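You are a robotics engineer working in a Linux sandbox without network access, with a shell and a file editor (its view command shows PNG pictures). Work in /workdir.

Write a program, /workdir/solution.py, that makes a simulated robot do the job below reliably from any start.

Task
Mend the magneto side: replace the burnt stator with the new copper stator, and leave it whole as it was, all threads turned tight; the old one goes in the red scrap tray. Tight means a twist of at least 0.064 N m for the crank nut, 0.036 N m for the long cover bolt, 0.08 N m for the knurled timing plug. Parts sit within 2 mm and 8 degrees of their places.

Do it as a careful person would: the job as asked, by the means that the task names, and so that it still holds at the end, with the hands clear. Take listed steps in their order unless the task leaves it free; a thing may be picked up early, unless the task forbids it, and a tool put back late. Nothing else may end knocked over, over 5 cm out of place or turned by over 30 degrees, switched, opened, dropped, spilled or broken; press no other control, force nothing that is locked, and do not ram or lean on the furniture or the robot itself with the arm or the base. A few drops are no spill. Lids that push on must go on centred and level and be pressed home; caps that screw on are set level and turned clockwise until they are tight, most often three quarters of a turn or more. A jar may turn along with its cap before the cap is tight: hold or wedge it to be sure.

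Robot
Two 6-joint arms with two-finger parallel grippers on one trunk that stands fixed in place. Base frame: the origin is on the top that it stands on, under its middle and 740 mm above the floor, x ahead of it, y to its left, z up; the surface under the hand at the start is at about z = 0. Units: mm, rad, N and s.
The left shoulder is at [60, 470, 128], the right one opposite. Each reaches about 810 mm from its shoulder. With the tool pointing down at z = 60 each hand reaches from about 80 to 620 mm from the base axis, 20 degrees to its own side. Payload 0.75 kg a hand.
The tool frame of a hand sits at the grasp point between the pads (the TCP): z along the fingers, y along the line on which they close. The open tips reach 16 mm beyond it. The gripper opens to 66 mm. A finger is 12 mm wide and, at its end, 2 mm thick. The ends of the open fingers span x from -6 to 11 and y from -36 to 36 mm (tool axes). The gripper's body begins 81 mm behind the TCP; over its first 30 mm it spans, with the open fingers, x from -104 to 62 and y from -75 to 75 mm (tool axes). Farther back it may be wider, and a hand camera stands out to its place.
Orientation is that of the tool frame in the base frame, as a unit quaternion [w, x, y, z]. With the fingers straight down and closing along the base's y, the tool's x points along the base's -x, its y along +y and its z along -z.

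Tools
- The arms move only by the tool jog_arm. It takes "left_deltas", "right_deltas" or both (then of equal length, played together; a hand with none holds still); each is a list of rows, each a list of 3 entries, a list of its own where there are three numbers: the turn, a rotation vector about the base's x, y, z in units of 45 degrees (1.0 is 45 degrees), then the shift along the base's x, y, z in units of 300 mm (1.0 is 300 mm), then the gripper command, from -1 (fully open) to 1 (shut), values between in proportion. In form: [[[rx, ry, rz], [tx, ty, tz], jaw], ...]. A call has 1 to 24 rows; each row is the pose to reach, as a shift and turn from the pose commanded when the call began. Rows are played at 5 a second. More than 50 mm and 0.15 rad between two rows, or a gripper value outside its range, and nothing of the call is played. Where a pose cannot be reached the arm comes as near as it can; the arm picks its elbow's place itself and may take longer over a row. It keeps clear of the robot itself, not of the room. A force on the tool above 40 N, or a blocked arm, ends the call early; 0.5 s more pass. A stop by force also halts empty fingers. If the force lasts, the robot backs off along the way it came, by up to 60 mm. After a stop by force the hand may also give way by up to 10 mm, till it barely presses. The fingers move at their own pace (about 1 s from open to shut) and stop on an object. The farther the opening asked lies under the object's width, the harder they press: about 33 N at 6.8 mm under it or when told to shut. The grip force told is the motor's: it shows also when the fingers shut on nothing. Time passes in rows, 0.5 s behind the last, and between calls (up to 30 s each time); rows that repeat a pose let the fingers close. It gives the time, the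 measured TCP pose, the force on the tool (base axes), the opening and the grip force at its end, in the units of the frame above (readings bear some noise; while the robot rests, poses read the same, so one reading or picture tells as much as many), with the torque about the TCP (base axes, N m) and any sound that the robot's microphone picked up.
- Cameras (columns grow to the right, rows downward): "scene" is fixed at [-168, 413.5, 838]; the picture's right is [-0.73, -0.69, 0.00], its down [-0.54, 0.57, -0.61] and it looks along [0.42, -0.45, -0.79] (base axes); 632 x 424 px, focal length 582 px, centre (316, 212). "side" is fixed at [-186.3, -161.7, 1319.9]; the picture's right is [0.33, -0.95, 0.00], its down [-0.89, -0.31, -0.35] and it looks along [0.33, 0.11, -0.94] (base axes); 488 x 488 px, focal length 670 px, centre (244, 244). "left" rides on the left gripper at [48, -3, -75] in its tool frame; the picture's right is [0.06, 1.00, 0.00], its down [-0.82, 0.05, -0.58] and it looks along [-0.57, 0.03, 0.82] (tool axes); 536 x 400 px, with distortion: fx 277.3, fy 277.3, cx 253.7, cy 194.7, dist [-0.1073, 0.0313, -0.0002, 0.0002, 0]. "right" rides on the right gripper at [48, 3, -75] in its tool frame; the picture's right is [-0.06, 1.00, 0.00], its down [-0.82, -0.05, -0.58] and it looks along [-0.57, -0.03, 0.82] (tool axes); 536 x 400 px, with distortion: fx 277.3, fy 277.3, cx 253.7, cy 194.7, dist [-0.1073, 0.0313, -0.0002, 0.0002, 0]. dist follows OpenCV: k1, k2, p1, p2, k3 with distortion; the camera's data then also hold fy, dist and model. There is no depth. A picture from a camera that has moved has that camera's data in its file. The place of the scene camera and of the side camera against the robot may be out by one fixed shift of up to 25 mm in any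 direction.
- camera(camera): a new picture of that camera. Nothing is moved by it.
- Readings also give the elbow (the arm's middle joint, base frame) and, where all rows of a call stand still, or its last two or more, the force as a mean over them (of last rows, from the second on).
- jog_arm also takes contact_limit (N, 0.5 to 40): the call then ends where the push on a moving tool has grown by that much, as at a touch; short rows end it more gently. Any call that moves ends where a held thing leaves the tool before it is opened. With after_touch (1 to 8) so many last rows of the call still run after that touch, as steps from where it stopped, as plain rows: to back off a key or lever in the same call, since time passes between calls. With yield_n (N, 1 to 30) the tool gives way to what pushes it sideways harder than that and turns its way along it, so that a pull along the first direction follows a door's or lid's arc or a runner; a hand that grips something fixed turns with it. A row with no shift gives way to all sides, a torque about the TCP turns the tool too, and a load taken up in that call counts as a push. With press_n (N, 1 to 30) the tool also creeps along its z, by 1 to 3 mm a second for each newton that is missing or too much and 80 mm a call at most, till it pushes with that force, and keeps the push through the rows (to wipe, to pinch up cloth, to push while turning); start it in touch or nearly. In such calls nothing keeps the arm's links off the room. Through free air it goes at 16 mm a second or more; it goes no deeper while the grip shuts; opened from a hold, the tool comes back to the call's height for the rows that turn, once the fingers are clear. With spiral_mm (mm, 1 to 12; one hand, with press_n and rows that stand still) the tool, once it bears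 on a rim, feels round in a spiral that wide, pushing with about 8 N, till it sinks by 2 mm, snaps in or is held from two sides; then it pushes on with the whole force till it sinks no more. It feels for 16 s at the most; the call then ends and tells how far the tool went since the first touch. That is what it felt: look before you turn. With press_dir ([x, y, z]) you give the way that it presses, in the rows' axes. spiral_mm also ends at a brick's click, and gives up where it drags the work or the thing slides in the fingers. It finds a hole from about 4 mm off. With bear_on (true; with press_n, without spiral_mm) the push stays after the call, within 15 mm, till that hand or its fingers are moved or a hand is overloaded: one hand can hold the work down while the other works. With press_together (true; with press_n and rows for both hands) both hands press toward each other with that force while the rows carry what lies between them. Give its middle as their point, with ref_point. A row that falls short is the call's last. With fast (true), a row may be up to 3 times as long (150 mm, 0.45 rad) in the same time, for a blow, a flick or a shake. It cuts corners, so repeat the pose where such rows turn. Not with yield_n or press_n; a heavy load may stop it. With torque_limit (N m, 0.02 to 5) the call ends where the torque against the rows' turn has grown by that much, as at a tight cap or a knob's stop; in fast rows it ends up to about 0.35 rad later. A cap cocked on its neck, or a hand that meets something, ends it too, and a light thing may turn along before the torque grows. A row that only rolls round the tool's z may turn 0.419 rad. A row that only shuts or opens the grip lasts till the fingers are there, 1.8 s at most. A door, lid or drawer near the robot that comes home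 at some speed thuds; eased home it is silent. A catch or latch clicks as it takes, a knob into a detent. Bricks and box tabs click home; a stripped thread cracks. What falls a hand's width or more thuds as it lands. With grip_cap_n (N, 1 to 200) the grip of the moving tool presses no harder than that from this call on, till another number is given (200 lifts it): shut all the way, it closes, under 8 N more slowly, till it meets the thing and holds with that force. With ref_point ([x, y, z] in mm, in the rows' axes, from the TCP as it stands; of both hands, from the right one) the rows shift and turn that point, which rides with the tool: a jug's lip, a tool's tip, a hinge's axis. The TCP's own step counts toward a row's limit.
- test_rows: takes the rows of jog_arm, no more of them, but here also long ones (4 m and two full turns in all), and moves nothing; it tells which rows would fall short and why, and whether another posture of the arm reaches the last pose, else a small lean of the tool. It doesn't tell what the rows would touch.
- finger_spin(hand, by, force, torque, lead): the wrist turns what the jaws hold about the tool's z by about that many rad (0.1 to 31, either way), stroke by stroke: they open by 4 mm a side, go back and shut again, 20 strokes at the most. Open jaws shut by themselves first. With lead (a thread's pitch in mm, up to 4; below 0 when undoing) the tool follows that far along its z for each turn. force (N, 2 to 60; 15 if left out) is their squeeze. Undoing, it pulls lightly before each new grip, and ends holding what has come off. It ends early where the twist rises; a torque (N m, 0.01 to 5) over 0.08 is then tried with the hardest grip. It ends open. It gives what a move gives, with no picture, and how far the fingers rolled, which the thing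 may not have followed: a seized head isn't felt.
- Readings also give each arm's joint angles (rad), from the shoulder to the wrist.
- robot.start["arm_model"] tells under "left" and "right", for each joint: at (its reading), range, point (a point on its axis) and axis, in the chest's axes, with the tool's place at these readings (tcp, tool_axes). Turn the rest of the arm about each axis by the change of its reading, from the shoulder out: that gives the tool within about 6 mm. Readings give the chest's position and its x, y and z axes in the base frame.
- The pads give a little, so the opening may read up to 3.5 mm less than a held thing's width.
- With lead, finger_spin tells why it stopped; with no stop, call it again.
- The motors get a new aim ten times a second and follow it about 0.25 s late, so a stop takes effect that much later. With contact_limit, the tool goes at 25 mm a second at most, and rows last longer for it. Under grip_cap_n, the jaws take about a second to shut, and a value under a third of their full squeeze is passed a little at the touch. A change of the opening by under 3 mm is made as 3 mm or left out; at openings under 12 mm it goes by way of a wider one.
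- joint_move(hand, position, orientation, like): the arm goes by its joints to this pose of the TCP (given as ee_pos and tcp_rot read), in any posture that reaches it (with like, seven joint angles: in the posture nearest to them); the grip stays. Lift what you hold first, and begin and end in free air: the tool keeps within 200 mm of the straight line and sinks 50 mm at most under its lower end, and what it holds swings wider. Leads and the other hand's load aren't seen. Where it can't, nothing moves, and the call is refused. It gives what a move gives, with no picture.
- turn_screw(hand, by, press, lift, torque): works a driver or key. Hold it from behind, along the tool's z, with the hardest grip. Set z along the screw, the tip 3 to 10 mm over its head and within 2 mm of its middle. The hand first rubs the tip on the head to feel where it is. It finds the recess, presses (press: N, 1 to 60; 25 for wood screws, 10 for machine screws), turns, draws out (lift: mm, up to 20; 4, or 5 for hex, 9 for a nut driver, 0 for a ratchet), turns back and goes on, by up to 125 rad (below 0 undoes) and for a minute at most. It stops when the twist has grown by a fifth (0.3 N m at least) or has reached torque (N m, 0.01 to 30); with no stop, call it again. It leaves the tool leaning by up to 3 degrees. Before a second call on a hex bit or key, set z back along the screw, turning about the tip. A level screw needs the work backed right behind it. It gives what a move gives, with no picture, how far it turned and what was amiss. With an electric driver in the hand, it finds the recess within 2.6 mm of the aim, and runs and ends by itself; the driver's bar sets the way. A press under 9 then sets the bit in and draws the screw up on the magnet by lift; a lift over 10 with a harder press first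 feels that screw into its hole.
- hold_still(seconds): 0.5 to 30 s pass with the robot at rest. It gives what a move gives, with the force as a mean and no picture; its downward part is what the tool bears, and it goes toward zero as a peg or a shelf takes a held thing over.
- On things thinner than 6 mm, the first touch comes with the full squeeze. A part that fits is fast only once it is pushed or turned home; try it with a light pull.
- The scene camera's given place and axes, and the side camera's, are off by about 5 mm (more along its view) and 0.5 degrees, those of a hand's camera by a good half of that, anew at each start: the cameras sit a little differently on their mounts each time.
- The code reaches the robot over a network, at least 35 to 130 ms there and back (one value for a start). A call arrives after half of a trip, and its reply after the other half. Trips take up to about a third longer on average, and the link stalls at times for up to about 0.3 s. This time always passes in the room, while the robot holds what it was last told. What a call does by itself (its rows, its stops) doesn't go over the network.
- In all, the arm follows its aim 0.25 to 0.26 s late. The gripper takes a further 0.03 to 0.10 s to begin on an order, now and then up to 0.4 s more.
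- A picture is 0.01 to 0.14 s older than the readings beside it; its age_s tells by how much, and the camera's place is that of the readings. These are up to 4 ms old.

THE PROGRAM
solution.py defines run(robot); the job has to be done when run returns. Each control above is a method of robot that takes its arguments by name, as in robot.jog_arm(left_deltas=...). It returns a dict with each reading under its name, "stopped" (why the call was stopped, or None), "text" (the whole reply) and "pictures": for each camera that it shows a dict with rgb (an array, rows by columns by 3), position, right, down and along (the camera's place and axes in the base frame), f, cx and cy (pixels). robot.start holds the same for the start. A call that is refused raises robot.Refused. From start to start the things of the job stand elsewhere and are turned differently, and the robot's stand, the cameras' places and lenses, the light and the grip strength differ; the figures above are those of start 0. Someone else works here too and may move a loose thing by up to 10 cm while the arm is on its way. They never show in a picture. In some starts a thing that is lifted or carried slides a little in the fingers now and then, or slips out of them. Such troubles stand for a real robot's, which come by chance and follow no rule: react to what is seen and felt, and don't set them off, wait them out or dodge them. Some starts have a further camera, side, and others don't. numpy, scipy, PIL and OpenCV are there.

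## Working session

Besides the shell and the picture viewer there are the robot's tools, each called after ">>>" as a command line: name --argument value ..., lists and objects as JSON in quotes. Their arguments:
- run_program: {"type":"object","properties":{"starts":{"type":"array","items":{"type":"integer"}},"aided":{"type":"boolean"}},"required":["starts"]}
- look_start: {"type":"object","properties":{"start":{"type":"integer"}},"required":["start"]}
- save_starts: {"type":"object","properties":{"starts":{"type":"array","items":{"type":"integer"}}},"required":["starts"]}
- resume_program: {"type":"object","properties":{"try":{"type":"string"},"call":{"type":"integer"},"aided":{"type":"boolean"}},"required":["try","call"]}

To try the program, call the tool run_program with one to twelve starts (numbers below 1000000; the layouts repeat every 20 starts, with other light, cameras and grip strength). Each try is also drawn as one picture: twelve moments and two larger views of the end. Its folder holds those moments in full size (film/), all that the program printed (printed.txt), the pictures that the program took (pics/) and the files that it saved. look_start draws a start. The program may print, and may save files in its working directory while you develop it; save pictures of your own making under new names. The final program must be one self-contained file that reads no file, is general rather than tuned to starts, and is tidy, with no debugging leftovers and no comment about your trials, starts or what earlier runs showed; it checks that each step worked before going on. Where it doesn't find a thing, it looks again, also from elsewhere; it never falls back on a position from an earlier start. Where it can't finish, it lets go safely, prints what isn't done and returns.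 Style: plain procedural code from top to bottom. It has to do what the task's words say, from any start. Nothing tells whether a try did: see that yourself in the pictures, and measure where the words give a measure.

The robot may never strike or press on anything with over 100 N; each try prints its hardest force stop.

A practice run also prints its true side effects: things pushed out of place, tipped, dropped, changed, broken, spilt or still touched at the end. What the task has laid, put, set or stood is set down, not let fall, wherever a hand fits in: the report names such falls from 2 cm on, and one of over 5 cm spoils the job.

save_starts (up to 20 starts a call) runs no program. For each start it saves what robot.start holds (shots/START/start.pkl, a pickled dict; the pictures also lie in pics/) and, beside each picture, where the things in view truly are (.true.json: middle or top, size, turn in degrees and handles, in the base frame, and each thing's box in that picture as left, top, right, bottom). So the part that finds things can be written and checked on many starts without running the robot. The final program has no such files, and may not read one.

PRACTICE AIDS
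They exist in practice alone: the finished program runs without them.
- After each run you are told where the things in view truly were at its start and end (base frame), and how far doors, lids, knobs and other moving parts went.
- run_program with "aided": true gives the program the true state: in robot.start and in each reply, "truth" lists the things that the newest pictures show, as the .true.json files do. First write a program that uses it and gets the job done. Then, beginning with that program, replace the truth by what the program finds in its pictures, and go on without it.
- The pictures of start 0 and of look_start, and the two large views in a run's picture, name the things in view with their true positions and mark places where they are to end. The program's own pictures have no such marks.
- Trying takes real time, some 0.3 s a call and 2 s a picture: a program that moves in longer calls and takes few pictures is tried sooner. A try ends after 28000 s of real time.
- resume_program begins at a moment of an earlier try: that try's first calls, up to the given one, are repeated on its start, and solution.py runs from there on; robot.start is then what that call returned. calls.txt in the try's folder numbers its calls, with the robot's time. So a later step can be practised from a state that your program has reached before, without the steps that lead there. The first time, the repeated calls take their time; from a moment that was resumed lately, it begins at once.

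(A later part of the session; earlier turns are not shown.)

```bash
cd /workdir; f(){ sed -n "/== cycle $2 /,/== cycle $(( $2 + 1 )) /p" runs/037_start$1/log.txt | grep -v "sight\|guess\|again\|found" | cut -c1-175; }; f 104 4 | head -12; f 104 3 | tail -3; echo; f 117 0 | head -11; echo; f 108 4 | head -11; echo; f 106 3 | head -12; echo; f 101 13 | sed -n '14,34p'
```

```text
[501 744] == cycle 4 up 0 down 1 bench False
[510 754] shut cover 27.8 [  1.27  -0.78 146.17] T[-2, 9, 94] y0 t0
[511 756]  up (-0.3 1.1 9.0) y-0.1 t0.6 [0, 9, 101] y0 t1 | [-68, -42, 93] y-87 t0 | [-2, 80, 94] y91 t1 | [71, -39, 96] y-21 t1 |
[512 757] STOP stopped in row 4 (left hand): the held thing left the tool; the commanded pose is now the measured one
[513 758] LOST the cover left the fingers T[-1, 9, 94] y0 t0
[516 762] == cycle 5 up 0 down 0 bench True
[500 744] END T[-2, 9, 94] y0 t0 T[71, -38, 94] y-21 t0 T[-3, 80, 94] y92 t0 T[-68, -42, 93] y-87 t0 T[-1, 1, 130] y15 t0
[501 744]  lies cover [-0.87  0.39 -0.18] [ 0.18 -0.14  0.2 ] 0.8 0.58 T[-2, 9, 94] y0 t0
[501 744] == cycle 4 up 0 down 1 bench False

[222 394] == cycle 0 up 1 down 1 bench False
[230 406] shut cover 28.6 [  1.55  -1.15 144.69] T[-1, 8, 94] y0 t0
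[231 407]  up (0.4 0.9 4.6) y-0.0 t0.1 [-1, 9, 99] y0 t0 | [-68, -42, 94] y-155 t0 | [-3, 80, 94] y174 t0 | [71, -37, 94] y-171 t0 |
[232 408]  up (-0.1 1.2 5.4) y0.1 t0.2 [-1, 10, 99] y0 t0 | [-68, -42, 94] y-155 t0 | [-3, 80, 94] y174 t0 | [71, -37, 94] y-171 t0 |
[233 409]  up (-0.1 0.6 5.9) y0.1 t0.1 [-1, 9, 100] y0 t0 | [-68, -42, 94] y-155 t0 | [-3, 80, 94] y174 t0 | [71, -37, 94] y-171 t0 |
[234 410]  up (-0.3 -0.4 6.1) y0.2 t0.1 [-1, 8, 100] y0 t0 | [-68, -43, 94] y-154 t0 | [-3, 80, 94] y174 t0 | [71, -37, 94] y-171 t0 |
[235 411]  up (0.9 -1.3 8.1) y-0.0 t0.3 [-1, 8, 102] y0 t1 | [-68, -42, 97] y-155 t1 | [-3, 80, 96] y173 t1 | [70, -37, 94] y-171 t1 |
[236 412]  up (1.2 -0.0 12.1) y-0.3 t0.3 [-1, 9, 106] y0 t1 | [-68, -41, 100] y-155 t1 | [-2, 81, 101] y173 t1 | [70, -37, 98] y-171 t1 |
[237 413]  up (-0.4 0.7 13.6) y0.1 t0.3 [-2, 10, 108] y0 t2 | [-69, -40, 102] y-155 t2 | [-4, 82, 103] y174 t2 | [69, -35, 99] y-171 t2 |
[238 414]  up (-0.6 0.4 19.4) y0.1 t0.2 [-2, 9, 113] y0 t2 | [-69, -41, 108] y-155 t2 | [-4, 81, 108] y174 t2 | [69, -36, 105] y-171 t2 |
[239 415] UP1 (-0.0 1.2 31.6) y0.1 t0.2 [-2, 10, 125] y0 t2 | [-69, -40, 120] y-155 t2 | [-4, 82, 120] y174 t2 | [70, -35, 117] y-171 t2 |

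[450 709] == cycle 4 up 1 down 1 bench False
[461 722] shut cover 27.9 [  2.08  -1.56 145.01] T[-1, 9, 94] y0 t0
[462 724]  up (0.6 -0.1 1.7) y-0.2 t0.2 [-1, 9, 95] y0 t0 | [-68, -42, 94] y53 t0 | [-3, 80, 94] y109 t0 | [71, -38, 94] y169 t0 |
[463 725]  up (0.6 -0.2 4.5) y-0.2 t0.1 [-1, 9, 98] y0 t0 | [-68, -42, 94] y53 t0 | [-3, 80, 94] y109 t0 | [71, -38, 94] y169 t0 |
[464 726]  up (0.3 0.2 5.9) y0.0 t0.1 [-1, 10, 99] y0 t0 | [-68, -42, 94] y53 t0 | [-3, 80, 94] y109 t0 | [71, -38, 94] y169 t0 |
[465 727]  up (-0.2 0.5 7.3) y-0.0 t0.1 [-1, 9, 101] y0 t1 | [-67, -43, 94] y53 t1 | [-3, 80, 94] y109 t0 | [71, -38, 97] y169 t1 |
[466 728]  up (0.2 -0.5 10.9) y0.1 t0.1 [0, 8, 104] y0 t2 | [-67, -44, 97] y48 t2 | [-2, 79, 96] y112 t1 | [72, -39, 100] y169 t2 |
[467 729]  up (0.0 -0.3 12.1) y0.2 t0.0 [0, 9, 105] y0 t2 | [-67, -44, 99] y48 t2 | [-2, 79, 98] y112 t2 | [72, -39, 102] y169 t2 |
[468 730]  up (-0.3 0.5 14.4) y-0.1 t0.2 [0, 9, 108] y0 t2 | [-67, -43, 101] y48 t2 | [-2, 79, 100] y112 t2 | [71, -39, 104] y169 t2 |
[469 731]  up (-1.7 0.6 15.5) y-0.0 t0.4 [-2, 9, 109] y0 t1 | [-69, -43, 102] y48 t1 | [-4, 79, 101] y112 t1 | [70, -38, 104] y169 t1 |
[470 732] UP1 (-0.6 -1.0 29.1) y-0.1 t0.2 [-1, 8, 122] y0 t2 | [-68, -44, 116] y48 t2 | [-3, 78, 114] y112 t2 | [71, -40, 118] y169 t2 |

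[389 596] == cycle 3 up 2 down 0 bench True
[400 608] shut cover 28.3 [  1.43   0.68 144.35] T[-1, 8, 94] y0 t0
[401 610]  up (0.5 1.8 4.3) y-0.2 t0.3 [0, 10, 98] y0 t0 | [-68, -42, 94] y20 t0 | [-3, 80, 94] y-13 t0 | [71, -38, 94] y-169 t0 |
[402 611]  up (0.2 0.6 5.7) y0.3 t0.1 [-1, 8, 99] y1 t0 | [-68, -42, 94] y20 t0 | [-3, 80, 94] y-13 t0 | [71, -38, 94] y-169 t0 |
[403 613]  up (0.2 -0.5 6.5) y-0.3 t0.1 [-1, 8, 100] y0 t0 | [-68, -42, 94] y20 t0 | [-3, 80, 94] y-13 t0 | [71, -38, 94] y-169 t0 |
[404 614]  up (-0.9 -0.7 8.2) y0.0 t0.2 [-1, 8, 102] y0 t1 | [-68, -42, 94] y21 t0 | [-3, 81, 97] y-13 t1 | [71, -37, 96] y-168 t1 |
[405 616]  up (-1.5 -0.8 9.1) y-0.1 t0.3 [-1, 9, 103] y1 t2 | [-68, -42, 94] y21 t0 | [-4, 81, 98] y-13 t2 | [71, -36, 97] y-168 t2 |
[406 618]  up (-1.9 -0.1 9.5) y0.1 t0.3 [-2, 9, 103] y1 t2 | [-68, -42, 94] y22 t0 | [-4, 82, 99] y-12 t2 | [70, -35, 98] y-168 t2 |
[407 619]  up (-1.8 -0.6 9.7) y-0.0 t0.4 [-1, 9, 103] y0 t3 | [-68, -42, 94] y22 t0 | [-4, 81, 99] y-13 t3 | [70, -36, 98] y-168 t3 |
[408 621]  up (-1.6 -1.0 9.8) y0.1 t0.5 [-1, 9, 103] y0 t3 | [-68, -42, 94] y22 t0 | [-3, 81, 99] y-13 t3 | [70, -36, 99] y-168 t3 |
[409 622]  up (-1.6 -0.8 10.0) y0.2 t0.7 [-1, 9, 103] y0 t3 | [-68, -42, 94] y23 t0 | [-4, 81, 99] y-13 t3 | [70, -36, 99] y-168 t3 |
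[410 624]  up (4.8 2.8 19.9) y-0.1 t1.6 [3, 11, 111] y1 t3 | [-61, -41, 100] y26 t3 | [0, 84, 106] y-12 t3 | [76, -33, 106] y-167 t3 |

[919 1193] shut cover 28.1 [257.61 298.54  83.31] T[256, 308, 34] y-2 t0
[920 1193]  hold cover [ 0.02  0.01 -0.3 ] [ 0.   -0.02  0.1 ] 0.84 0.44 T[256, 308, 34] y-2 t0
[924 1200]  hold cover [-0.03 -0.38  0.09] [ 0.35 -0.08  0.4 ] 0.89 0.46 T[-1, 8, 164] y0 t1
[926 1202]  dn (0.0 -0.3 24.9) y-0.1 t0.3 [-1, 8, 119] y0 t0 | [-68, -44, 113] y123 t0 | [-4, 79, 112] y-180 t0 | [70, -38, 113] y-131 t0 |
[927 1203]  dn (-0.1 -0.1 22.3) y-0.1 t0.2 [-1, 8, 116] y0 t0 | [-68, -43, 110] y123 t0 | [-4, 80, 110] y-180 t0 | [70, -38, 110] y-131 t0 |
[928 1204]  dn (-0.1 -0.1 21.9) y-0.1 t0.2 [-1, 8, 116] y0 t0 | [-68, -43, 110] y123 t0 | [-3, 79, 109] y-180 t0 | [70, -38, 110] y-131 t0 |
[929 1205]  dn (0.7 -0.8 19.6) y0.4 t0.2 [0, 7, 113] y1 t0 | [-67, -45, 108] y123 t0 | [-3, 79, 107] y-179 t0 | [71, -38, 107] y-131 t0 |
[930 1206]  dn (0.6 -0.4 18.1) y0.2 t0.1 [0, 8, 112] y0 t0 | [-68, -44, 106] y123 t0 | [-3, 79, 105] y-180 t0 | [71, -38, 105] y-131 t0 |
[931 1207]  dn (-0.4 1.6 14.7) y0.1 t0.3 [-1, 9, 108] y0 t0 | [-69, -42, 103] y123 t0 | [-4, 81, 102] y-180 t0 | [70, -37, 102] y-131 t0 |
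[932 1208]  dn (-0.1 0.2 12.2) y-0.2 t0.2 [-1, 8, 106] y0 t0 | [-69, -43, 100] y122 t0 | [-3, 80, 99] y-180 t0 | [70, -38, 99] y-131 t0 |
[933 1209]  dn (0.4 -0.0 8.5) y-0.3 t0.0 [0, 8, 102] y0 t0 | [-68, -43, 97] y122 t0 | [-2, 79, 96] y-180 t0 | [70, -39, 96] y-132 t0 |
[934 1210] STOP stopped in row 2 (left hand): the force on the tool passed its limit at 40 N (the readings are from after the 
[935 1211]  dn (-0.9 -2.7 8.8) y-0.5 t0.4 [1, 5, 103] y-5 t1 | [-71, -39, 97] y90 t3 | [5, 77, 99] y84 t1 | [68, -47, 96] y122 t1 |
[936 1212]  dn (-0.6 -2.5 8.8) y-0.2 t0.4 [1, 5, 103] y-5 t2 | [-71, -39, 97] y90 t3 | [5, 77, 99] y84 t2 | [68, -47, 96] y122 t1 |
[936 1212] DOWN1 (-0.6 -2.5 8.8) y-0.2 t0.4 [1, 5, 103] y-5 t2 | [-71, -39, 97] y90 t3 | [5, 77, 99] y84 t2 | [68, -47, 96] y122 t1 |
[940 1216] END T[2, 7, 101] y-7 t5 T[67, -48, 96] y123 t5 T[9, 78, 100] y74 t5 T[-71, -36, 91] y80 t6 T[2, -4, 136] y-1 t5
[941 1216]  lies cover [ 2.32 -0.5   3.94] [-1.45 -2.21 -4.  ] 0.51 0.37 T[2, 7, 101] y-7 t5
[941 1216] NOTSEATED
```

```bash
cd /workdir; ls; cat build.sh; wc -l src/*.py; cat src/10_head.py src/20_arm.py
```

```text
__pycache__
build.sh
dev
pics
runs
shots
solution.py
src
start0
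#!/bin/bash
# usage: build.sh [jobfile] [resume-run resume-call]
cd /workdir; job=${1:-src/60_job.py}
{ cat src/[1-5]*.py $job src/90_dev.py; if [ -n "$2" ]; then echo "RESUME = ('$2', $3)"; else echo "RESUME = None"; fi; } > solution.py
python -m py_compile solution.py
   91 src/10_head.py
  296 src/20_arm.py
  323 src/30_vision.py
  146 src/40_calib.py
  144 src/45_bench.py
  316 src/50_parts.py
  111 src/55_threads.py
  231 src/60_job.py
   48 src/90_dev.py
 1706 total
"""Replace the burnt stator on the magneto side of the engine.

Each arm is first calibrated against the engine with its hand camera. Then the bolts, cover, nut,
washer and flywheel come off and are parked on free bench, the stators are swapped, and all goes
back in reverse order, with the twist of every thread measured.

Places are in the engine's frame: the origin is on the crank axis at the height of the bench, z is
up and the sprocket lies toward -y. Lengths are in mm; angles are in rad unless said otherwise.
"""
from itertools import permutations
from types import SimpleNamespace as Record

import cv2
import numpy as np

UP = np.array([0.0, 0.0, 1.0])
FLAT = np.array([1.0, 1.0, 0.0])
DOWN = np.diag([-1.0, 1.0, -1.0])
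DEG = np.pi / 180

world = Record()


class Stuck(Exception):
    """The job cannot be carried on."""


class Lost(Exception):
    """A part is no longer where it was thought to be, and has to be picked up anew."""


# ---------------------------------------------------------------- geometry

def turn(vector):
    """The rotation matrix of a rotation vector."""
    return cv2.Rodrigues(np.array(vector, float))[0]


def quaternion(R):
    """The unit quaternion [w, x, y, z] of a rotation matrix."""
    skew = [R[2, 1] - R[1, 2], R[0, 2] - R[2, 0], R[1, 0] - R[0, 1]]
    table = np.empty((4, 4))
    table[0, 0] = 1 + np.trace(R)
    table[0, 1:] = table[1:, 0] = skew
    table[1:, 1:] = R + R.T + (1 - np.trace(R)) * np.eye(3)
    row = table[np.argmax(np.diag(table))]
    return row / np.linalg.norm(row) * (1 if row[0] >= 0 else -1)


def turn_vector(R):
    """The rotation vector of a rotation matrix."""
    w, *axis = quaternion(R)
    size = np.linalg.norm(axis)
    return np.array(axis) * 2 * np.arctan2(size, w) / max(size, 1e-12)


def from_quaternion(wxyz):
    size = np.linalg.norm(wxyz[1:])
    return turn(np.array(wxyz[1:]) * 2 * np.arctan2(size, wxyz[0]) / max(size, 1e-12))


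def nearest_rotation(matrix):
    u, _, vt = np.linalg.svd(matrix)
    return u @ vt


def spin(angle):
    return turn(angle * UP)


def heading(vector):
    return np.arctan2(vector[1], vector[0])


def wrap(angle, period=2 * np.pi):
    return (angle + period / 2) % period - period / 2


def polar(radius, degrees, z=0.0):
    return np.array([radius * np.cos(degrees * DEG), radius * np.sin(degrees * DEG), z])


def span(vector):
    """The level length of a vector."""
    return np.hypot(vector[0], vector[1])


def ramp(value, low, high):
    return np.clip((value - low) / (high - low), 0, 1)


# ---------------------------------------------------------------- arm model

JOINTS = [0, 1, 3, 4, 5, 6]
ROLL_END = 2.7
POLE_RADIUS = 24
# Calibration: joint offsets, camera shift, camera turn, give under gravity, shift of the arm.
OFFSETS, LENS_SHIFT, LENS_TURN, GIVE, SHIFT = (slice(a, b) for a, b in ((0, 6), (6, 9), (9, 12), (12, 15), (15, 18)))
CALIBRATION_SPREAD = np.array([.02, .015, .015, .05, .05, .05] + [3] * 3 + [.005] * 3 + [.015] * 3 + [30, 30, 3])


def make_arm(start, name):
    """All that is kept about one arm, beginning with its nominal model in the base frame."""
    model, picture = start['arm_model'][name], start['pictures'][name]
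    chest, middle = nearest_rotation(np.array(start['chest axes']).T), np.array(start['chest position'])
    axes = np.array(model['axis'])[JOINTS] @ chest.T
    tool = from_quaternion(start[name + '_tcp_rot'])
    lens_R, lens_t = camera_place(picture)
    return Record(name=name, side=1 if name == 'left' else -1, zero=np.array(model['at'])[JOINTS],
                  points=np.array(model['point'])[JOINTS] @ chest.T + middle,
                  axes=axes / np.linalg.norm(axes, axis=1)[:, None],
                  tcp=chest @ model['tcp'] + middle, tool=chest @ nearest_rotation(np.array(model['tool_axes']).T),
                  lens_R=tool.T @ lens_R, lens_t=(lens_t - start[name + '_ee_pos']) @ tool,
                  calibration=np.zeros(18), expected=np.zeros(18), spread=CALIBRATION_SPREAD.copy(), views=[],
                  jaw=-1.0, load=0.0, held=None, parked=False)


def forward(arm, q):
    """The nominal TCP, tool axes and Jacobian in the base frame."""
    R, t, axes, points = np.eye(3), np.zeros(3), [], []
    for axis, point, angle in zip(arm.axes, arm.points, q - arm.zero):
        axes.append(R @ axis)
        points.append(R @ point + t)
        R = R @ turn(axis * angle)
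        t = points[-1] - R @ point
    p, axes = R @ arm.tcp + t, np.array(axes)
    return p, R @ arm.tool, np.vstack([np.cross(axes, p - np.array(points)).T, axes.T])


def weight_levers(arm, q):
    """How strongly the hand's weight turns each joint; about 1 at the shoulder of a stretched arm."""
    _, R, J = forward(arm, q)
    return (J[2] + np.cross(J[3:].T, -130 * R[:, 2])[:, 2]) / 500


def joint_errors(arm, q, calibration):
    shoulder, elbow, wrist = calibration[GIVE]
    return calibration[OFFSETS] + weight_levers(arm, q) * [0, shoulder, elbow, wrist, wrist, 0]


def pose(arm, q=None, calibration=None):
    """Where the tool truly is at these readings."""
    q = arm.q if q is None else q
    calibration = arm.calibration if calibration is None else calibration
    p, R, _ = forward(arm, q + joint_errors(arm, q, calibration))
    return (p - world.origin) @ world.axes - calibration[SHIFT], world.axes.T @ R


def lens_pose(arm, q, calibration):
    p, R = pose(arm, q, calibration)
    return R @ turn(calibration[LENS_TURN]) @ arm.lens_R, p + R @ (arm.lens_t + calibration[LENS_SHIFT])


def readings_for(arm, p, R, near=None):
    """The joint readings at which the tool truly has this pose."""
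    p, R = world.axes @ (p + arm.calibration[SHIFT]) + world.origin, world.axes @ R
    q = (arm.q if near is None else near) + arm.calibration[OFFSETS]
    scale = np.array([1 / 300] * 3 + [1] * 3)
    for _ in range(60):
        at, axes, J = forward(arm, q)
        miss, J = np.r_[p - at, turn_vector(R @ axes.T)] * scale, J * scale[:, None]
        if np.abs(miss).max() < 1e-6:
            break
        step = np.linalg.solve(J.T @ J + 1e-6 * np.eye(6), J.T @ miss)
        q = q + step * min(1, 0.3 / np.abs(step).max())
    else:
        raise Stuck(f'the {arm.name} arm cannot reach a place that it needs')
    q = q - joint_errors(arm, q - arm.calibration[OFFSETS], arm.calibration)
    return np.r_[q[:5], wrap(q[5])]


def shoulder(arm):
    return ((arm.points[0] - world.origin) @ world.axes - arm.calibration[SHIFT]) * FLAT


def pole():
    """The foot of the trunk's pole."""
    shifts = [arm.calibration[SHIFT] for arm in world.arms if arm.views] or [np.zeros(3)]
    return (-world.origin @ world.axes - np.mean(shifts, 0)) * FLAT


def reach(arm, p):
    return span(p - shoulder(arm))


def nearest_arm(p):
    return min(world.arms, key=lambda arm: reach(arm, p))


def upright(arm, p, roll=0.0):
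    """Tool axes that point straight down at p with the last joint at about this angle."""
    return spin(heading(p - shoulder(arm)) + arm.side * roll - arm.side * arm.calibration[5]) @ DOWN


def roll_for(arm, p, R):
    """The angle of the last joint that tool axes which point about down need at p."""
    return wrap(arm.side * (heading(-R[:, 0]) - heading(p - shoulder(arm))) + arm.calibration[5])


def stretch(arm, p, R):
    """The distance from the shoulder to the wrist, which is about 604 mm with the elbow straight."""
    return np.linalg.norm(p - 196 * R[:, 2] - shoulder(arm) - 128 * UP)


def body_corners(p, R):
    """The outermost points of the gripper's rails, camera and rear box."""
    rows = ((-104, 22), (-70, 22), (-32, 76), (32, 76), (64, 20))
    return np.array([[x, y, -110] for x, half in rows for y in (-half, 0, half)]) @ R.T + p


def finger_corners(p, R, opening):
    """Points on the outer edges of the fingers, which widen toward their roots."""
    return np.array([[x, way * (opening / 2 + 2 + 0.435 * up), 16 - up] for way in (-1, 1) for up in (0, 20, 40, 60, 80)
                     for x in (-2 - 0.35 * up, 8 + 0.2 * up)]) @ R.T + p


def clears_pole(p, R):
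    return span((body_corners(p, R) - pole()).T).min() > POLE_RADIUS + 14


# ---------------------------------------------------------------- arm control

def call(control, **arguments):
    """Use a control of the robot and take in the readings that it gives."""
    reply = getattr(world.robot, control)(**arguments)
    if 'left_ee_pos' in reply:
        take_readings(reply)
    world.snapped |= 'snap' in reply['text']
    return reply


def take_readings(reply):
    """The joint angles read coarsely, so the finer tool pose is used to refine them."""
    trust = np.array([12.0] * 3 + [1000.0] * 3)
    for arm in world.arms:
        q = np.array(reply[arm.name + '_joint angles'])[JOINTS]
        p, R, J = forward(arm, q)
        read = from_quaternion(reply[arm.name + '_tcp_rot'])
        miss, J = np.r_[reply[arm.name + '_ee_pos'] - p, turn_vector(read @ R.T)] * trust, J * trust[:, None]
        arm.q = q + np.linalg.solve(J.T @ J + 2500 ** 2 * np.eye(6), J.T @ miss)
        arm.width = reply[arm.name + '_grip_width']


def play(arm, q):
    """How far a command must lead each joint to move it down and up, and how far the joint sags."""
    levers = weight_levers(arm, q)
    out = -levers[1]
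    sag = np.array([0, 15 * out, 8, 0, 0, 0]) / 1000 - levers * arm.load / 300 * [0, 1, 1, 1, 1, 0]
    return np.array([2, 18 * out, 8, 0, 1, 0]) / 1000, np.array([2, 11 * out, 7, 0, 1, 0]) / 1000, sag


def swing(arm, q):
    """Go to these readings by the joints. This also makes the commanded pose known again."""
    aim = q - play(arm, q)[2]
    p, R, _ = forward(arm, aim)
    call('joint_move', hand=arm.name, position=p.tolist(), orientation=quaternion(R).tolist(),
         like=np.insert(aim, 2, 0).tolist())
    arm.aim, arm.parked = aim, False


def jog(arm, steps, end, **options):
    """Play (turn, shift) steps that end at the joint command `end`. After a stop, relax in place."""
    rows = [[(w / (np.pi / 4)).tolist(), (shift / 300).tolist(), arm.jaw] for w, shift in steps]
    reply = call('jog_arm', **{arm.name + '_deltas': rows}, **options)
    arm.aim, arm.parked = end, False
    if reply['stopped']:
        arm.aim = arm.q
        try:
            swing(arm, arm.q)
        except world.robot.Refused:
            pass
    if arm.held and arm.width < arm.held.widths[0] - 1.5:
        raise Lost(f'the {arm.held.name} left the fingers')
    return reply


def send(arm, aims, **options):
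    """Command the joints through these aims, in rows of an allowed length."""
    path, last = [], arm.aim
    for aim in aims:
        (p0, R0, _), (p1, R1, _) = forward(arm, last), forward(arm, aim)
        count = int(max(np.linalg.norm(p1 - p0) / 46, np.linalg.norm(turn_vector(R1 @ R0.T)) / 0.14)) + 1
        path += [last + (aim - last) * (i + 1) / count for i in range(count)]
        last = aim
    for first in range(0, len(path), 20):
        p0, R0, _ = forward(arm, arm.aim)
        part = path[first:first + 20]
        steps = [(turn_vector(R @ R0.T), p - p0) for p, R, _ in (forward(arm, aim) for aim in part)]
        reply = jog(arm, steps, part[-1], **options)
        if reply['stopped']:
            break
    return reply


def glide(arm, p, R, step=35.0):
    """Move straight to a pose. The commands lead each joint by its friction and end half relaxed."""
    p0, R0 = pose(arm)
    tilt, rolled = np.cross(R0[:, 2], R[:, 2]), readings_for(arm, p, R)[5] - arm.q[5]
    tilt /= np.sinc(np.arccos(min(R0[:, 2] @ R[:, 2], 1)) / np.pi)
    count = int(max(np.linalg.norm(p - p0), 300 * np.linalg.norm(tilt), 300 * abs(rolled)) / step) + 1
    at = q = arm.q
    lead, aims = arm.aim - at + play(arm, at)[2], []
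    for share in np.arange(1, count + 1) / count:
        q = readings_for(arm, p0 + (p - p0) * share, turn(tilt * share) @ R0, q)
        q[5] = arm.q[5] + rolled * share
        down, up, sag = play(arm, q)
        moves = np.abs(q - at) > 0.001
        lead = np.where(moves, np.where(q > at, up, -down), lead / 2)
        at = np.where(moves, q, at)
        aims.append(at + lead - sag)
    return send(arm, aims + [aims[-1], at + lead / 2 - sag])


def settle(arm, p, R, within=0.7, height_within=1.0):
    """Close in on a pose: level errors by the free-running wrist, the rest by the stiffer joints."""
    more, last, bias = np.zeros(6), np.zeros(6), np.zeros(6)
    to_base = np.kron(np.eye(2), world.axes)
    for _ in range(12):
        q, (p0, R0) = arm.q, pose(arm)
        miss = to_base @ np.r_[p - p0, turn_vector(R @ R0.T)]
        if span(miss) < within and abs(miss[2]) < height_within and np.linalg.norm(miss[3:]) < 0.75 * DEG:
            break
        wanted, J = readings_for(arm, p, R) - q, forward(arm, q)[2]
        moves = (np.arange(6) == 0) & (np.abs(wanted) > 0.0015)
        weights = np.array([1, 1, 0, 70, 70, 70])
        rest = miss - J @ (wanted * moves)
        trim = np.linalg.lstsq(J[:, 3:] * weights[:, None], rest * weights, rcond=None)[0]
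        rest = rest - J[:, 3:] @ trim
        if abs(rest[2]) > 0.9 * height_within or np.linalg.norm(rest[3:]) > 0.5 * DEG:
            moves[1:3], trim = np.abs(wanted[1:3]) > 0.001, wanted[3:]
        down, up, sag = play(arm, q)
        more = np.where(moves & (wanted * last > 0), more + 0.002 * (np.abs(wanted) > 0.6 * np.abs(last)), 0)
        last = wanted * moves
        friction = np.maximum(np.where(wanted > 0, up, down) - [.0005, .003, .003, 0, 0, 0], 0)
        lead = np.sign(last) * (friction + more * [0.5, 1, 1, 0, 0, 0])
        goal = q + 0.6 * last + np.r_[0, 0, 0, trim]
        if send(arm, [goal - sag + bias + lead] * 2 + [goal - sag + bias + 0.4 * lead] * 2)['stopped']:
            break
        bias[3:] = np.clip(bias[3:] + 0.25 * np.clip(goal - arm.q, -0.008, 0.008)[3:], -0.006, 0.006)


def go(arm, p, R, **tolerances):
    if not glide(arm, p, R)['stopped']:
        settle(arm, p, R, **tolerances)


def rise(arm, by):
    p, R = pose(arm)
    return glide(arm, p + by * UP, R, 20)


def lower(arm, p, R, depth):
    """Step down until something bears the tool, at most this far below p. Gives the height above p."""
    rates = np.linalg.solve(forward(arm, arm.q)[2], np.r_[UP, 0, 0, 0])
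    step = np.clip(0.01 / np.abs(rates[1:3]).max(), 2, 4)
    for z in np.arange(pose(arm)[0][2] - step, p[2] - depth - step, -step):
        if glide(arm, p * FLAT + z * UP, R)['stopped'] or pose(arm)[0][2] > z + step:
            break
    return pose(arm)[0][2] - p[2]


def press(arm, q, newtons):
    """Lean on the joints from these readings, so that the tool pushes down with about this force."""
    aim = q - play(arm, q)[2] - forward(arm, q)[2][2] * newtons / 150e3
    return send(arm, [arm.aim + (aim - arm.aim) * share for share in (0.3, 0.6, 1, 1, 1)])


def roll(arm, angle, pace=0.4, **options):
    """Turn only the last joint, to this angle."""
    change = angle - arm.aim[5]
    count = int(abs(change) / pace) + 1
    axis, start = forward(arm, arm.aim)[2][3:, 5], arm.aim
    for first in range(0, count, 24):
        rows = range(1, min(24, count - first) + 1)
        steps = [(axis * change * row / count, np.zeros(3)) for row in rows]
        reply = jog(arm, steps, np.r_[start[:5], start[5] + change * (first + rows[-1]) / count], **options)
        if reply['stopped']:
            break
    return reply


def jaws(arm, width, **options):
    """Open the fingers to this width; 0 shuts them."""
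    arm.jaw = float(np.clip(1 - width / 33, -1, 1))
    return jog(arm, [(np.zeros(3), np.zeros(3))], arm.aim, **options)
```

```bash
cd /workdir; cat src/50_parts.py
```

```text
# ---------------------------------------------------------------- the parts

def grips(contact, pad, headings, leans=(0,)):
    """Tool poses in a part's frame that put a point of the pads on a point of the part."""
    axes = [spin((degrees - 90) * DEG) @ DOWN @ turn([0, lean * DEG, 0]) for degrees in headings for lean in leans]
    return [Record(R=R, p=np.array(contact) - R @ pad) for R in axes]


def make_part(name, seat, radius, top, load, outline, yaws, all_grips, opening, widths, overhang=0):
    """A part's frame has its origin under its middle, and is not turned when the part is mounted."""
    return Record(name=name, seat=seat * UP, radius=radius, top=top, load=load, outline=outline,
                  yaws=np.array(yaws) * DEG, grips=all_grips, opening=opening, widths=widths, overhang=overhang,
                  R=np.eye(3), t=seat * UP, mounted=True, placed=False, grip=None)


def make_parts():
    any_way, sixths = range(0, 360, 15), range(30, 360, 60)
    stator_grips = [grip for lug in (60, 180, 300)
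                    for grip in grips(polar(2.7, lug, 9), (3, 0, 11.5), (lug, lug + 180), (-10, -5, 0, 5, 10))]
    stator = (58.5, 40, 15, 1, stator_outline, range(0, 120, 5), stator_grips, 66, (53, 60))
    parts = Record(
        cover=make_part('cover', 60, 90, 79, 4, cover_outline, [0], grips(75 * UP, (2, 0, 10), any_way), 46, (26, 31.5), 10),
        nut=make_part('nut', 97, 11, 11, 0, nut_outline, range(0, 60, 10), grips(7 * UP, (2, 0, 11.5), sixths), 32, (15, 19.5)),
        washer=make_part('washer', 94, 13, 3, 0, washer_outline, [0], grips(1.5 * UP, (3, 0, 15), any_way), 36, (20.5, 25)),
        flywheel=make_part('flywheel', 56, 50, 38, 3, flywheel_outline, range(0, 360, 10),
                           grips(33 * UP, (3, 0, 12), sixths), 44, (26.5, 31)),
        burnt=make_part('burnt stator', *stator), copper=make_part('copper stator', *stator))
    parts.copper.mounted = False
    return parts


def poles(degrees):
    """Points on the windings of these poles of a stator."""
    return np.array([polar(radius, bearing, 13) for radius in (27, 32) for bearing in degrees])


COPPER_PATCHES = [(poles((30, 150, 210, 270, 330)), COPPER, 6), (poles((90,)), COPPER, -1),
                  (circle(8, 0, 6), BENCH, 1), (circle(48, 6, 12), BENCH, 1)]
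RAISED_HEADS = [(np.vstack([rim(5.19, 73, 12, ANY, bolt) for bolt in BOLTS]), EDGES, 1)]
RIB_POINTS = np.array([[[way * x, y * np.sqrt(59 ** 2 - x ** 2), 56.5] for y in np.linspace(-1, 1, 41)]
                       for way in (-1, 1) for x in np.r_[31:40:0.25, 45:54:0.25]])


def along_ribs(shot, R, t, within, step):
    """The cover's axes, turned by up to so many degrees until they run along the ribs on its top."""
    def sharpness(axes):
        a, b = (project(shot, (RIB_POINTS + [x, 0, 0]) @ axes.T + t) for x in (-0.25, 0.25))
        slope = sample(shot.channels[..., 0], b) - sample(shot.channels[..., 0], a)
        return (np.mean(np.clip(slope, -0.03, 0.03) * (sample(shot.clear, a) > 0.99), 1) ** 2).sum()

    return max((R @ spin(degrees * DEG) for degrees in np.arange(-within, within, step)), key=sharpness)


def coppery(shot, R, t):
    """How much a stator at this pose looks like the new one, which has copper on all poles but a white one."""
    copper, white = (sample(shot.materials[..., COPPER], project(shot, points @ R.T + t)).mean()
                     for points, _, _ in COPPER_PATCHES[:2])
    return copper - white / 2


def fit_part(shot, part, R, t, spread, ranges=(6, 4, 3, 2, 2)):
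    """The part's pose near a guess, and whether the picture bears it out."""
    found = fit(shot, part.outline, R, t, spread, ranges)
    if part.name == 'cover':
        found.R = along_ribs(shot, turn(np.cross(R[:, 2], found.R[:, 2])) @ R, found.t, 4, 0.1)
    found.whole = found.count / len(part.outline((shot.t - t) @ R)[0])
    found.good = found.share > (0.6 if part.radius > 20 else 0.75) and found.whole > 0.35
    return found


def examine(shot, part, guess):
    """Fit a part where the search has put it, and settle which way round it lies."""
    spread, R = [5, 5, 2, 1e-3, 1e-3, 0.15], guess.R
    found = fit(shot, part.outline, R, guess.t, spread)
    if part.name == 'cover':
        ribs = heading(along_ribs(shot, R, found.t, 90, 1)[:, 0])
        R = search(shot, RAISED_HEADS, found.t, 3, 1, [ribs, ribs + np.pi])[0].R
    found = fit_part(shot, part, R, guess.t, spread) if 'stator' not in part.name else max(
        (fit_part(shot, part, spin(yaw) @ R, guess.t, spread) for yaw in (0, 60 * DEG)), key=lambda each: each.count)
    if 'stator' in part.name:
        found.R = max((found.R @ spin(third * 120 * DEG) for third in range(3)), key=lambda R: coppery(shot, R, found.t))
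        found.good &= (coppery(shot, found.R, found.t) > 0.4) == (part.name == 'copper stator')
    return found


def resting_places(part, near):
    """Where a loose part may lie: the middle and radius of each level area."""
    places = [(near * FLAT, 260), (world.tray + 4 * UP, 50)]
    if span(near) < 260:
        places += [(part.seat, 3), (np.array([0, -40, 51]), 140)]
        if part.radius < 20:
            places += [(81 * UP, 50), (part.seat + 7 * UP, 3)]
    if part.radius < 20 and world.parts.cover.placed:
        places.append((world.parts.cover.t + 55 * UP, 65))
    return places


def spot_part(shot, part, places):
    """The part lying level in one of these places, or None."""
    candidates = []
    for middle, radius in places:
        patches = edge_patches(part.outline, (shot.t - middle) * UP)
        for guess in search(shot, patches, middle, radius, 1.25 if part.radius < 20 else 2, part.yaws, 3):
            on_post = min(span(guess.t - [*post, 0]) for post in (SPROCKET, SWITCH)) < 12
            supported = middle[2] != 51 or on_map(world.from_engine, guess.t) < 1
            if guess.score > 0.3 and supported and not on_post:
                found = examine(shot, part, guess)
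                note(' guess', part.name, round(guess.score, 2), found.t, round(heading(found.R[:, 0]) / DEG, 1), round(found.share, 2), round(found.whole, 2), found.good, round(coppery(shot, found.R, found.t), 2))
                if found.good and found.whole > 0.55:
                    candidates.append(found)
    return max(candidates, key=lambda found: found.count, default=None)


def find(arm, part):
    """Look for a loose part: first where it was last, then from other sides and from places round about."""
    jaws(arm, 66)
    last, distance = part.t * FLAT, 270 if part.radius > 20 else 240
    views = [(last, distance, 0), (last, distance + 60, 1.8), (last, distance + 60, -1.8)]
    views += [(last + offset, distance + 60, 0) for offset in circle(170, 0, 6)]
    for target, distance, angle in views:
        shot = look_at(arm, target, distance + 50 * (span(target) < 130), angle, part.spot)
        found = spot_part(shot, part, resting_places(part, target))
        if found:
            part.R, part.t = spin(heading(found.R[:, 0])), found.t
            note('found', part.name, part.t, round(heading(part.R[:, 0]) / DEG, 1), true(part.name))
            return True
    return False


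def lies_at(arm, part, R, t):
    """Whether a picture from where the hand stands shows the part at this pose."""
    found = fit_part(shoot(arm), part, R, t, [2, 2, 2, 0.02, 0.02, 0.05])
    note(' lies', part.name, found.t - t, turn_vector(found.R @ R.T) / DEG, round(found.share, 2), round(found.whole, 2), true(part.name))
    return found.good and np.linalg.norm(found.t - t) < 2.2 and np.linalg.norm(turn_vector(found.R @ R.T)) < 6 * DEG


# ---------------------------------------------------------------- picking up and setting down

def tool_at(grip, R, t, height=0.0):
    """The tool pose that goes with this grip when the part has this pose, raised by a height."""
    return t + R @ grip.p + height * UP, R @ grip.R


def choose_grip(arm, part, places):
    """The grip that suits the wrist's range, the arm's reach and the surroundings best at all these places."""
    def cost(grip):
        total = 20 * (1 + grip.R[2, 2])
        for p, R in (tool_at(grip, *place) for place in places):
            rolled = abs(roll_for(arm, p, R))
            total += 0.05 * rolled ** 2 + 20 * ramp(rolled, 2.6, 3.0) + ramp(stretch(arm, p + 50 * UP, R), 555, 605) * 6
            total += crowding(p, R, part) + 10 * (not clears_pole(p, R))
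        return total

    return min(part.grips, key=cost)


def shut_on(arm, part, grip):
    """Shut the fingers. Whether the opening then shows that they hold the part."""
    jaws(arm, 0, grip_cap_n=200)
    note('shut', part.name, arm.width, pose(arm)[0], true(part.name))
    if not part.widths[0] < arm.width < part.widths[1]:
        return False
    arm.held, arm.load, part.grip, part.placed = part, part.load, grip, False
    return True


def release(arm, width):
    """Take the load off the arm and open the fingers. The part's place is kept for the next look."""
    part, arm.held, arm.load = arm.held, None, 0.0
    if part:
        p, R = pose(arm)
        axes = R @ part.grip.R.T
        part.R, part.t = spin(heading(axes[:, 0])), p - axes @ part.grip.p
        swing(arm, arm.q)
    jaws(arm, width)


def grip_mounted(arm, part, goal):
    """Grip a part in its place on the engine. A wrong opening tells whether the fingers were too high or low."""
    part.R, part.t, height = np.eye(3), part.seat, 0.0
    grip = choose_grip(arm, part, [(part.R, part.t), goal])
    for attempt in range(5):
        if attempt % 2 == 0:
            jaws(arm, 66)
            travel(arm, *tool_at(grip, part.R, part.t, 45))
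            sight_engine(arm)
        jaws(arm, part.opening)
        go(arm, *tool_at(grip, part.R, part.t, 15), within=1.0, height_within=2.0)
        go(arm, *tool_at(grip, part.R, part.t, height), height_within=0.7)
        if shut_on(arm, part, grip):
            return
        height += 0.9 if arm.width > part.widths[1] else -0.9
        jaws(arm, part.opening)
    rise(arm, 40)
    part.mounted = False


def grip_loose(arm, part, goal):
    """Grip a part that has been found, looking again on the way down in case it has been moved."""
    grip = choose_grip(arm, part, [(part.R, part.t), goal])
    travel(arm, *tool_at(grip, part.R, part.t, 50))
    for height in (50, 15):
        found = fit_part(shoot(arm), part, part.R, part.t, [3, 3, 1, 1e-3, 1e-3, 0.05], (8, 5, 3, 2, 2))
        note(' again', found.t - part.t, round(heading(found.R[:, 0]) / DEG, 1), round(found.share, 2), round(found.whole, 2))
        if not found.good:
            rise(arm, 55 - height)
            return
        part.R, part.t = spin(heading(found.R[:, 0])), found.t
        if height > 15:
            jaws(arm, part.opening)
            go(arm, *tool_at(grip, part.R, part.t, 15), within=1.0, height_within=2.0)
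    if part.name == 'washer' and span(part.t) > 5:
        go(arm, *tool_at(grip, part.R, part.t, 3), height_within=1.5)
        note(' touch', lower(arm, *tool_at(grip, part.R, part.t), 4))
    else:
        go(arm, *tool_at(grip, part.R, part.t), height_within=0.8)
    if not shut_on(arm, part, grip):
        jaws(arm, part.opening)
        rise(arm, 40)


def check_hold(arm, supported):
    """Measure in a picture how the part sits in the fingers. Gives how far its rim has moved since the last time."""
    part, (p, R), shot = arm.held, pose(arm), shoot(arm)
    shot.R, shot.t = R.T @ shot.R, (shot.t - p) @ R
    axes, middle = part.grip.R.T, -part.grip.p @ part.grip.R
    tilt = 1e-3 if supported or part.radius < 20 else 0.04
    spread = [2, 1.5, 0.2 if supported else 1.5, tilt / 4, tilt, 1e-3 if part.name in ('cover', 'washer') else 0.04]
    found = fit_part(shot, part, axes, middle, spread, (8, 6, 4, 3, 2, 2))
    change = np.linalg.norm(found.t - middle) + part.radius * np.linalg.norm(turn_vector(found.R @ axes.T))
    note(' hold', part.name, found.t - middle, turn_vector(found.R @ axes.T) / DEG, round(found.share, 2), round(found.whole, 2), true(part.name))
    if found.share < 0.5:
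        return np.inf
    part.grip = Record(R=found.R.T, p=-found.t @ found.R)
    return change


def lift_off(arm):
    """Draw the held part straight up until it is clear of the crank."""
    part, (p, R) = arm.held, pose(arm)
    clear = 118 + part.overhang + part.grip.p[2]
    for z in (p[2] + 12, p[2] + 30, clear, clear):
        if pose(arm)[0][2] < clear - 3:
            glide(arm, p * FLAT + min(z, clear) * UP, R, 12)
    note('lifted', part.name, pose(arm)[0], true(part.name))
    if pose(arm)[0][2] < clear - 8:
        raise Stuck(f'the {part.name} does not come off')
    part.mounted = False


def set_down(arm, place):
    """Lower the held part until the bench bears it, and let go."""
    part = arm.held
    travel(arm, *tool_at(part.grip, np.eye(3), place, 14))
    height = lower(arm, *tool_at(part.grip, np.eye(3), place), 14)
    note('down', part.name, round(height, 1), true(part.name))
    if height > 12:
        rise(arm, 20)
        raise Stuck(f'the {part.name} meets something where it is to be set down')
    release(arm, part.opening)
    part.placed = True
    rise(arm, 30)


def handle(arm, part, goal, deliver):
    """Pick a part up and deliver it. If it is missed or slips out, look for it and begin again."""
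    unseen = 0
    for _ in range(9):
        try:
            if not arm.held and part.mounted:
                grip_mounted(arm, part, goal)
            elif not arm.held and find(arm, part):
                grip_loose(arm, part, goal)
                if arm.held:
                    check_hold(arm, True)
            elif not arm.held:
                unseen += 1
                part.mounted = span(part.t) < 30
                if unseen > 1:
                    raise Stuck(f'the {part.name} was not found')
            if arm.held:
                if span(part.t) < 20:
                    lift_off(arm)
                return deliver()
        except Lost as trouble:
            note('LOST', trouble, pose(arm)[0], true(part.name))
            release(arm, 66)
            part.mounted = False
            rise(arm, 20)
    raise Stuck(f'the {part.name} could not be moved')


def put_aside(arm, part):
    handle(arm, part, (np.eye(3), part.spot), lambda: set_down(arm, part.spot))


def thread_on(arm, part, guided, rest, slack, axes=np.eye(3)):
    """Lower the held part over the crank, from the height at which it is guided to that at which it rests."""
    travel(arm, *tool_at(part.grip, axes, part.seat, 118 + part.overhang - part.seat[2]))
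    for attempt, offset in enumerate([np.zeros(3)] * 2 + list(circle(1.2, 0, 4))):
        if part.radius > 20 and check_hold(arm, False) > 9:
            break
        turned = spin((0, 0, 3, -3, 6, -6)[attempt] * DEG * (part.name == 'flywheel')) @ axes
        go(arm, *tool_at(part.grip, turned, part.seat + offset, guided + 8), within=1.2, height_within=3.0)
        go(arm, *tool_at(part.grip, turned, part.seat + offset, guided), within=0.6, height_within=2.0)
        note(' over', part.name, pose(arm)[0], true(part.name))
        height = lower(arm, *tool_at(part.grip, turned, part.seat + offset, rest), 10)
        note(' rests', part.name, round(height, 1), pose(arm)[0], true(part.name))
        if height < slack:
            return
        glide(arm, *tool_at(part.grip, axes, part.seat, guided + 8), 12)
    lift_off(arm)
    set_down(arm, part.spot)
    raise Lost(f'the {part.name} does not go into its place as it is held')
```

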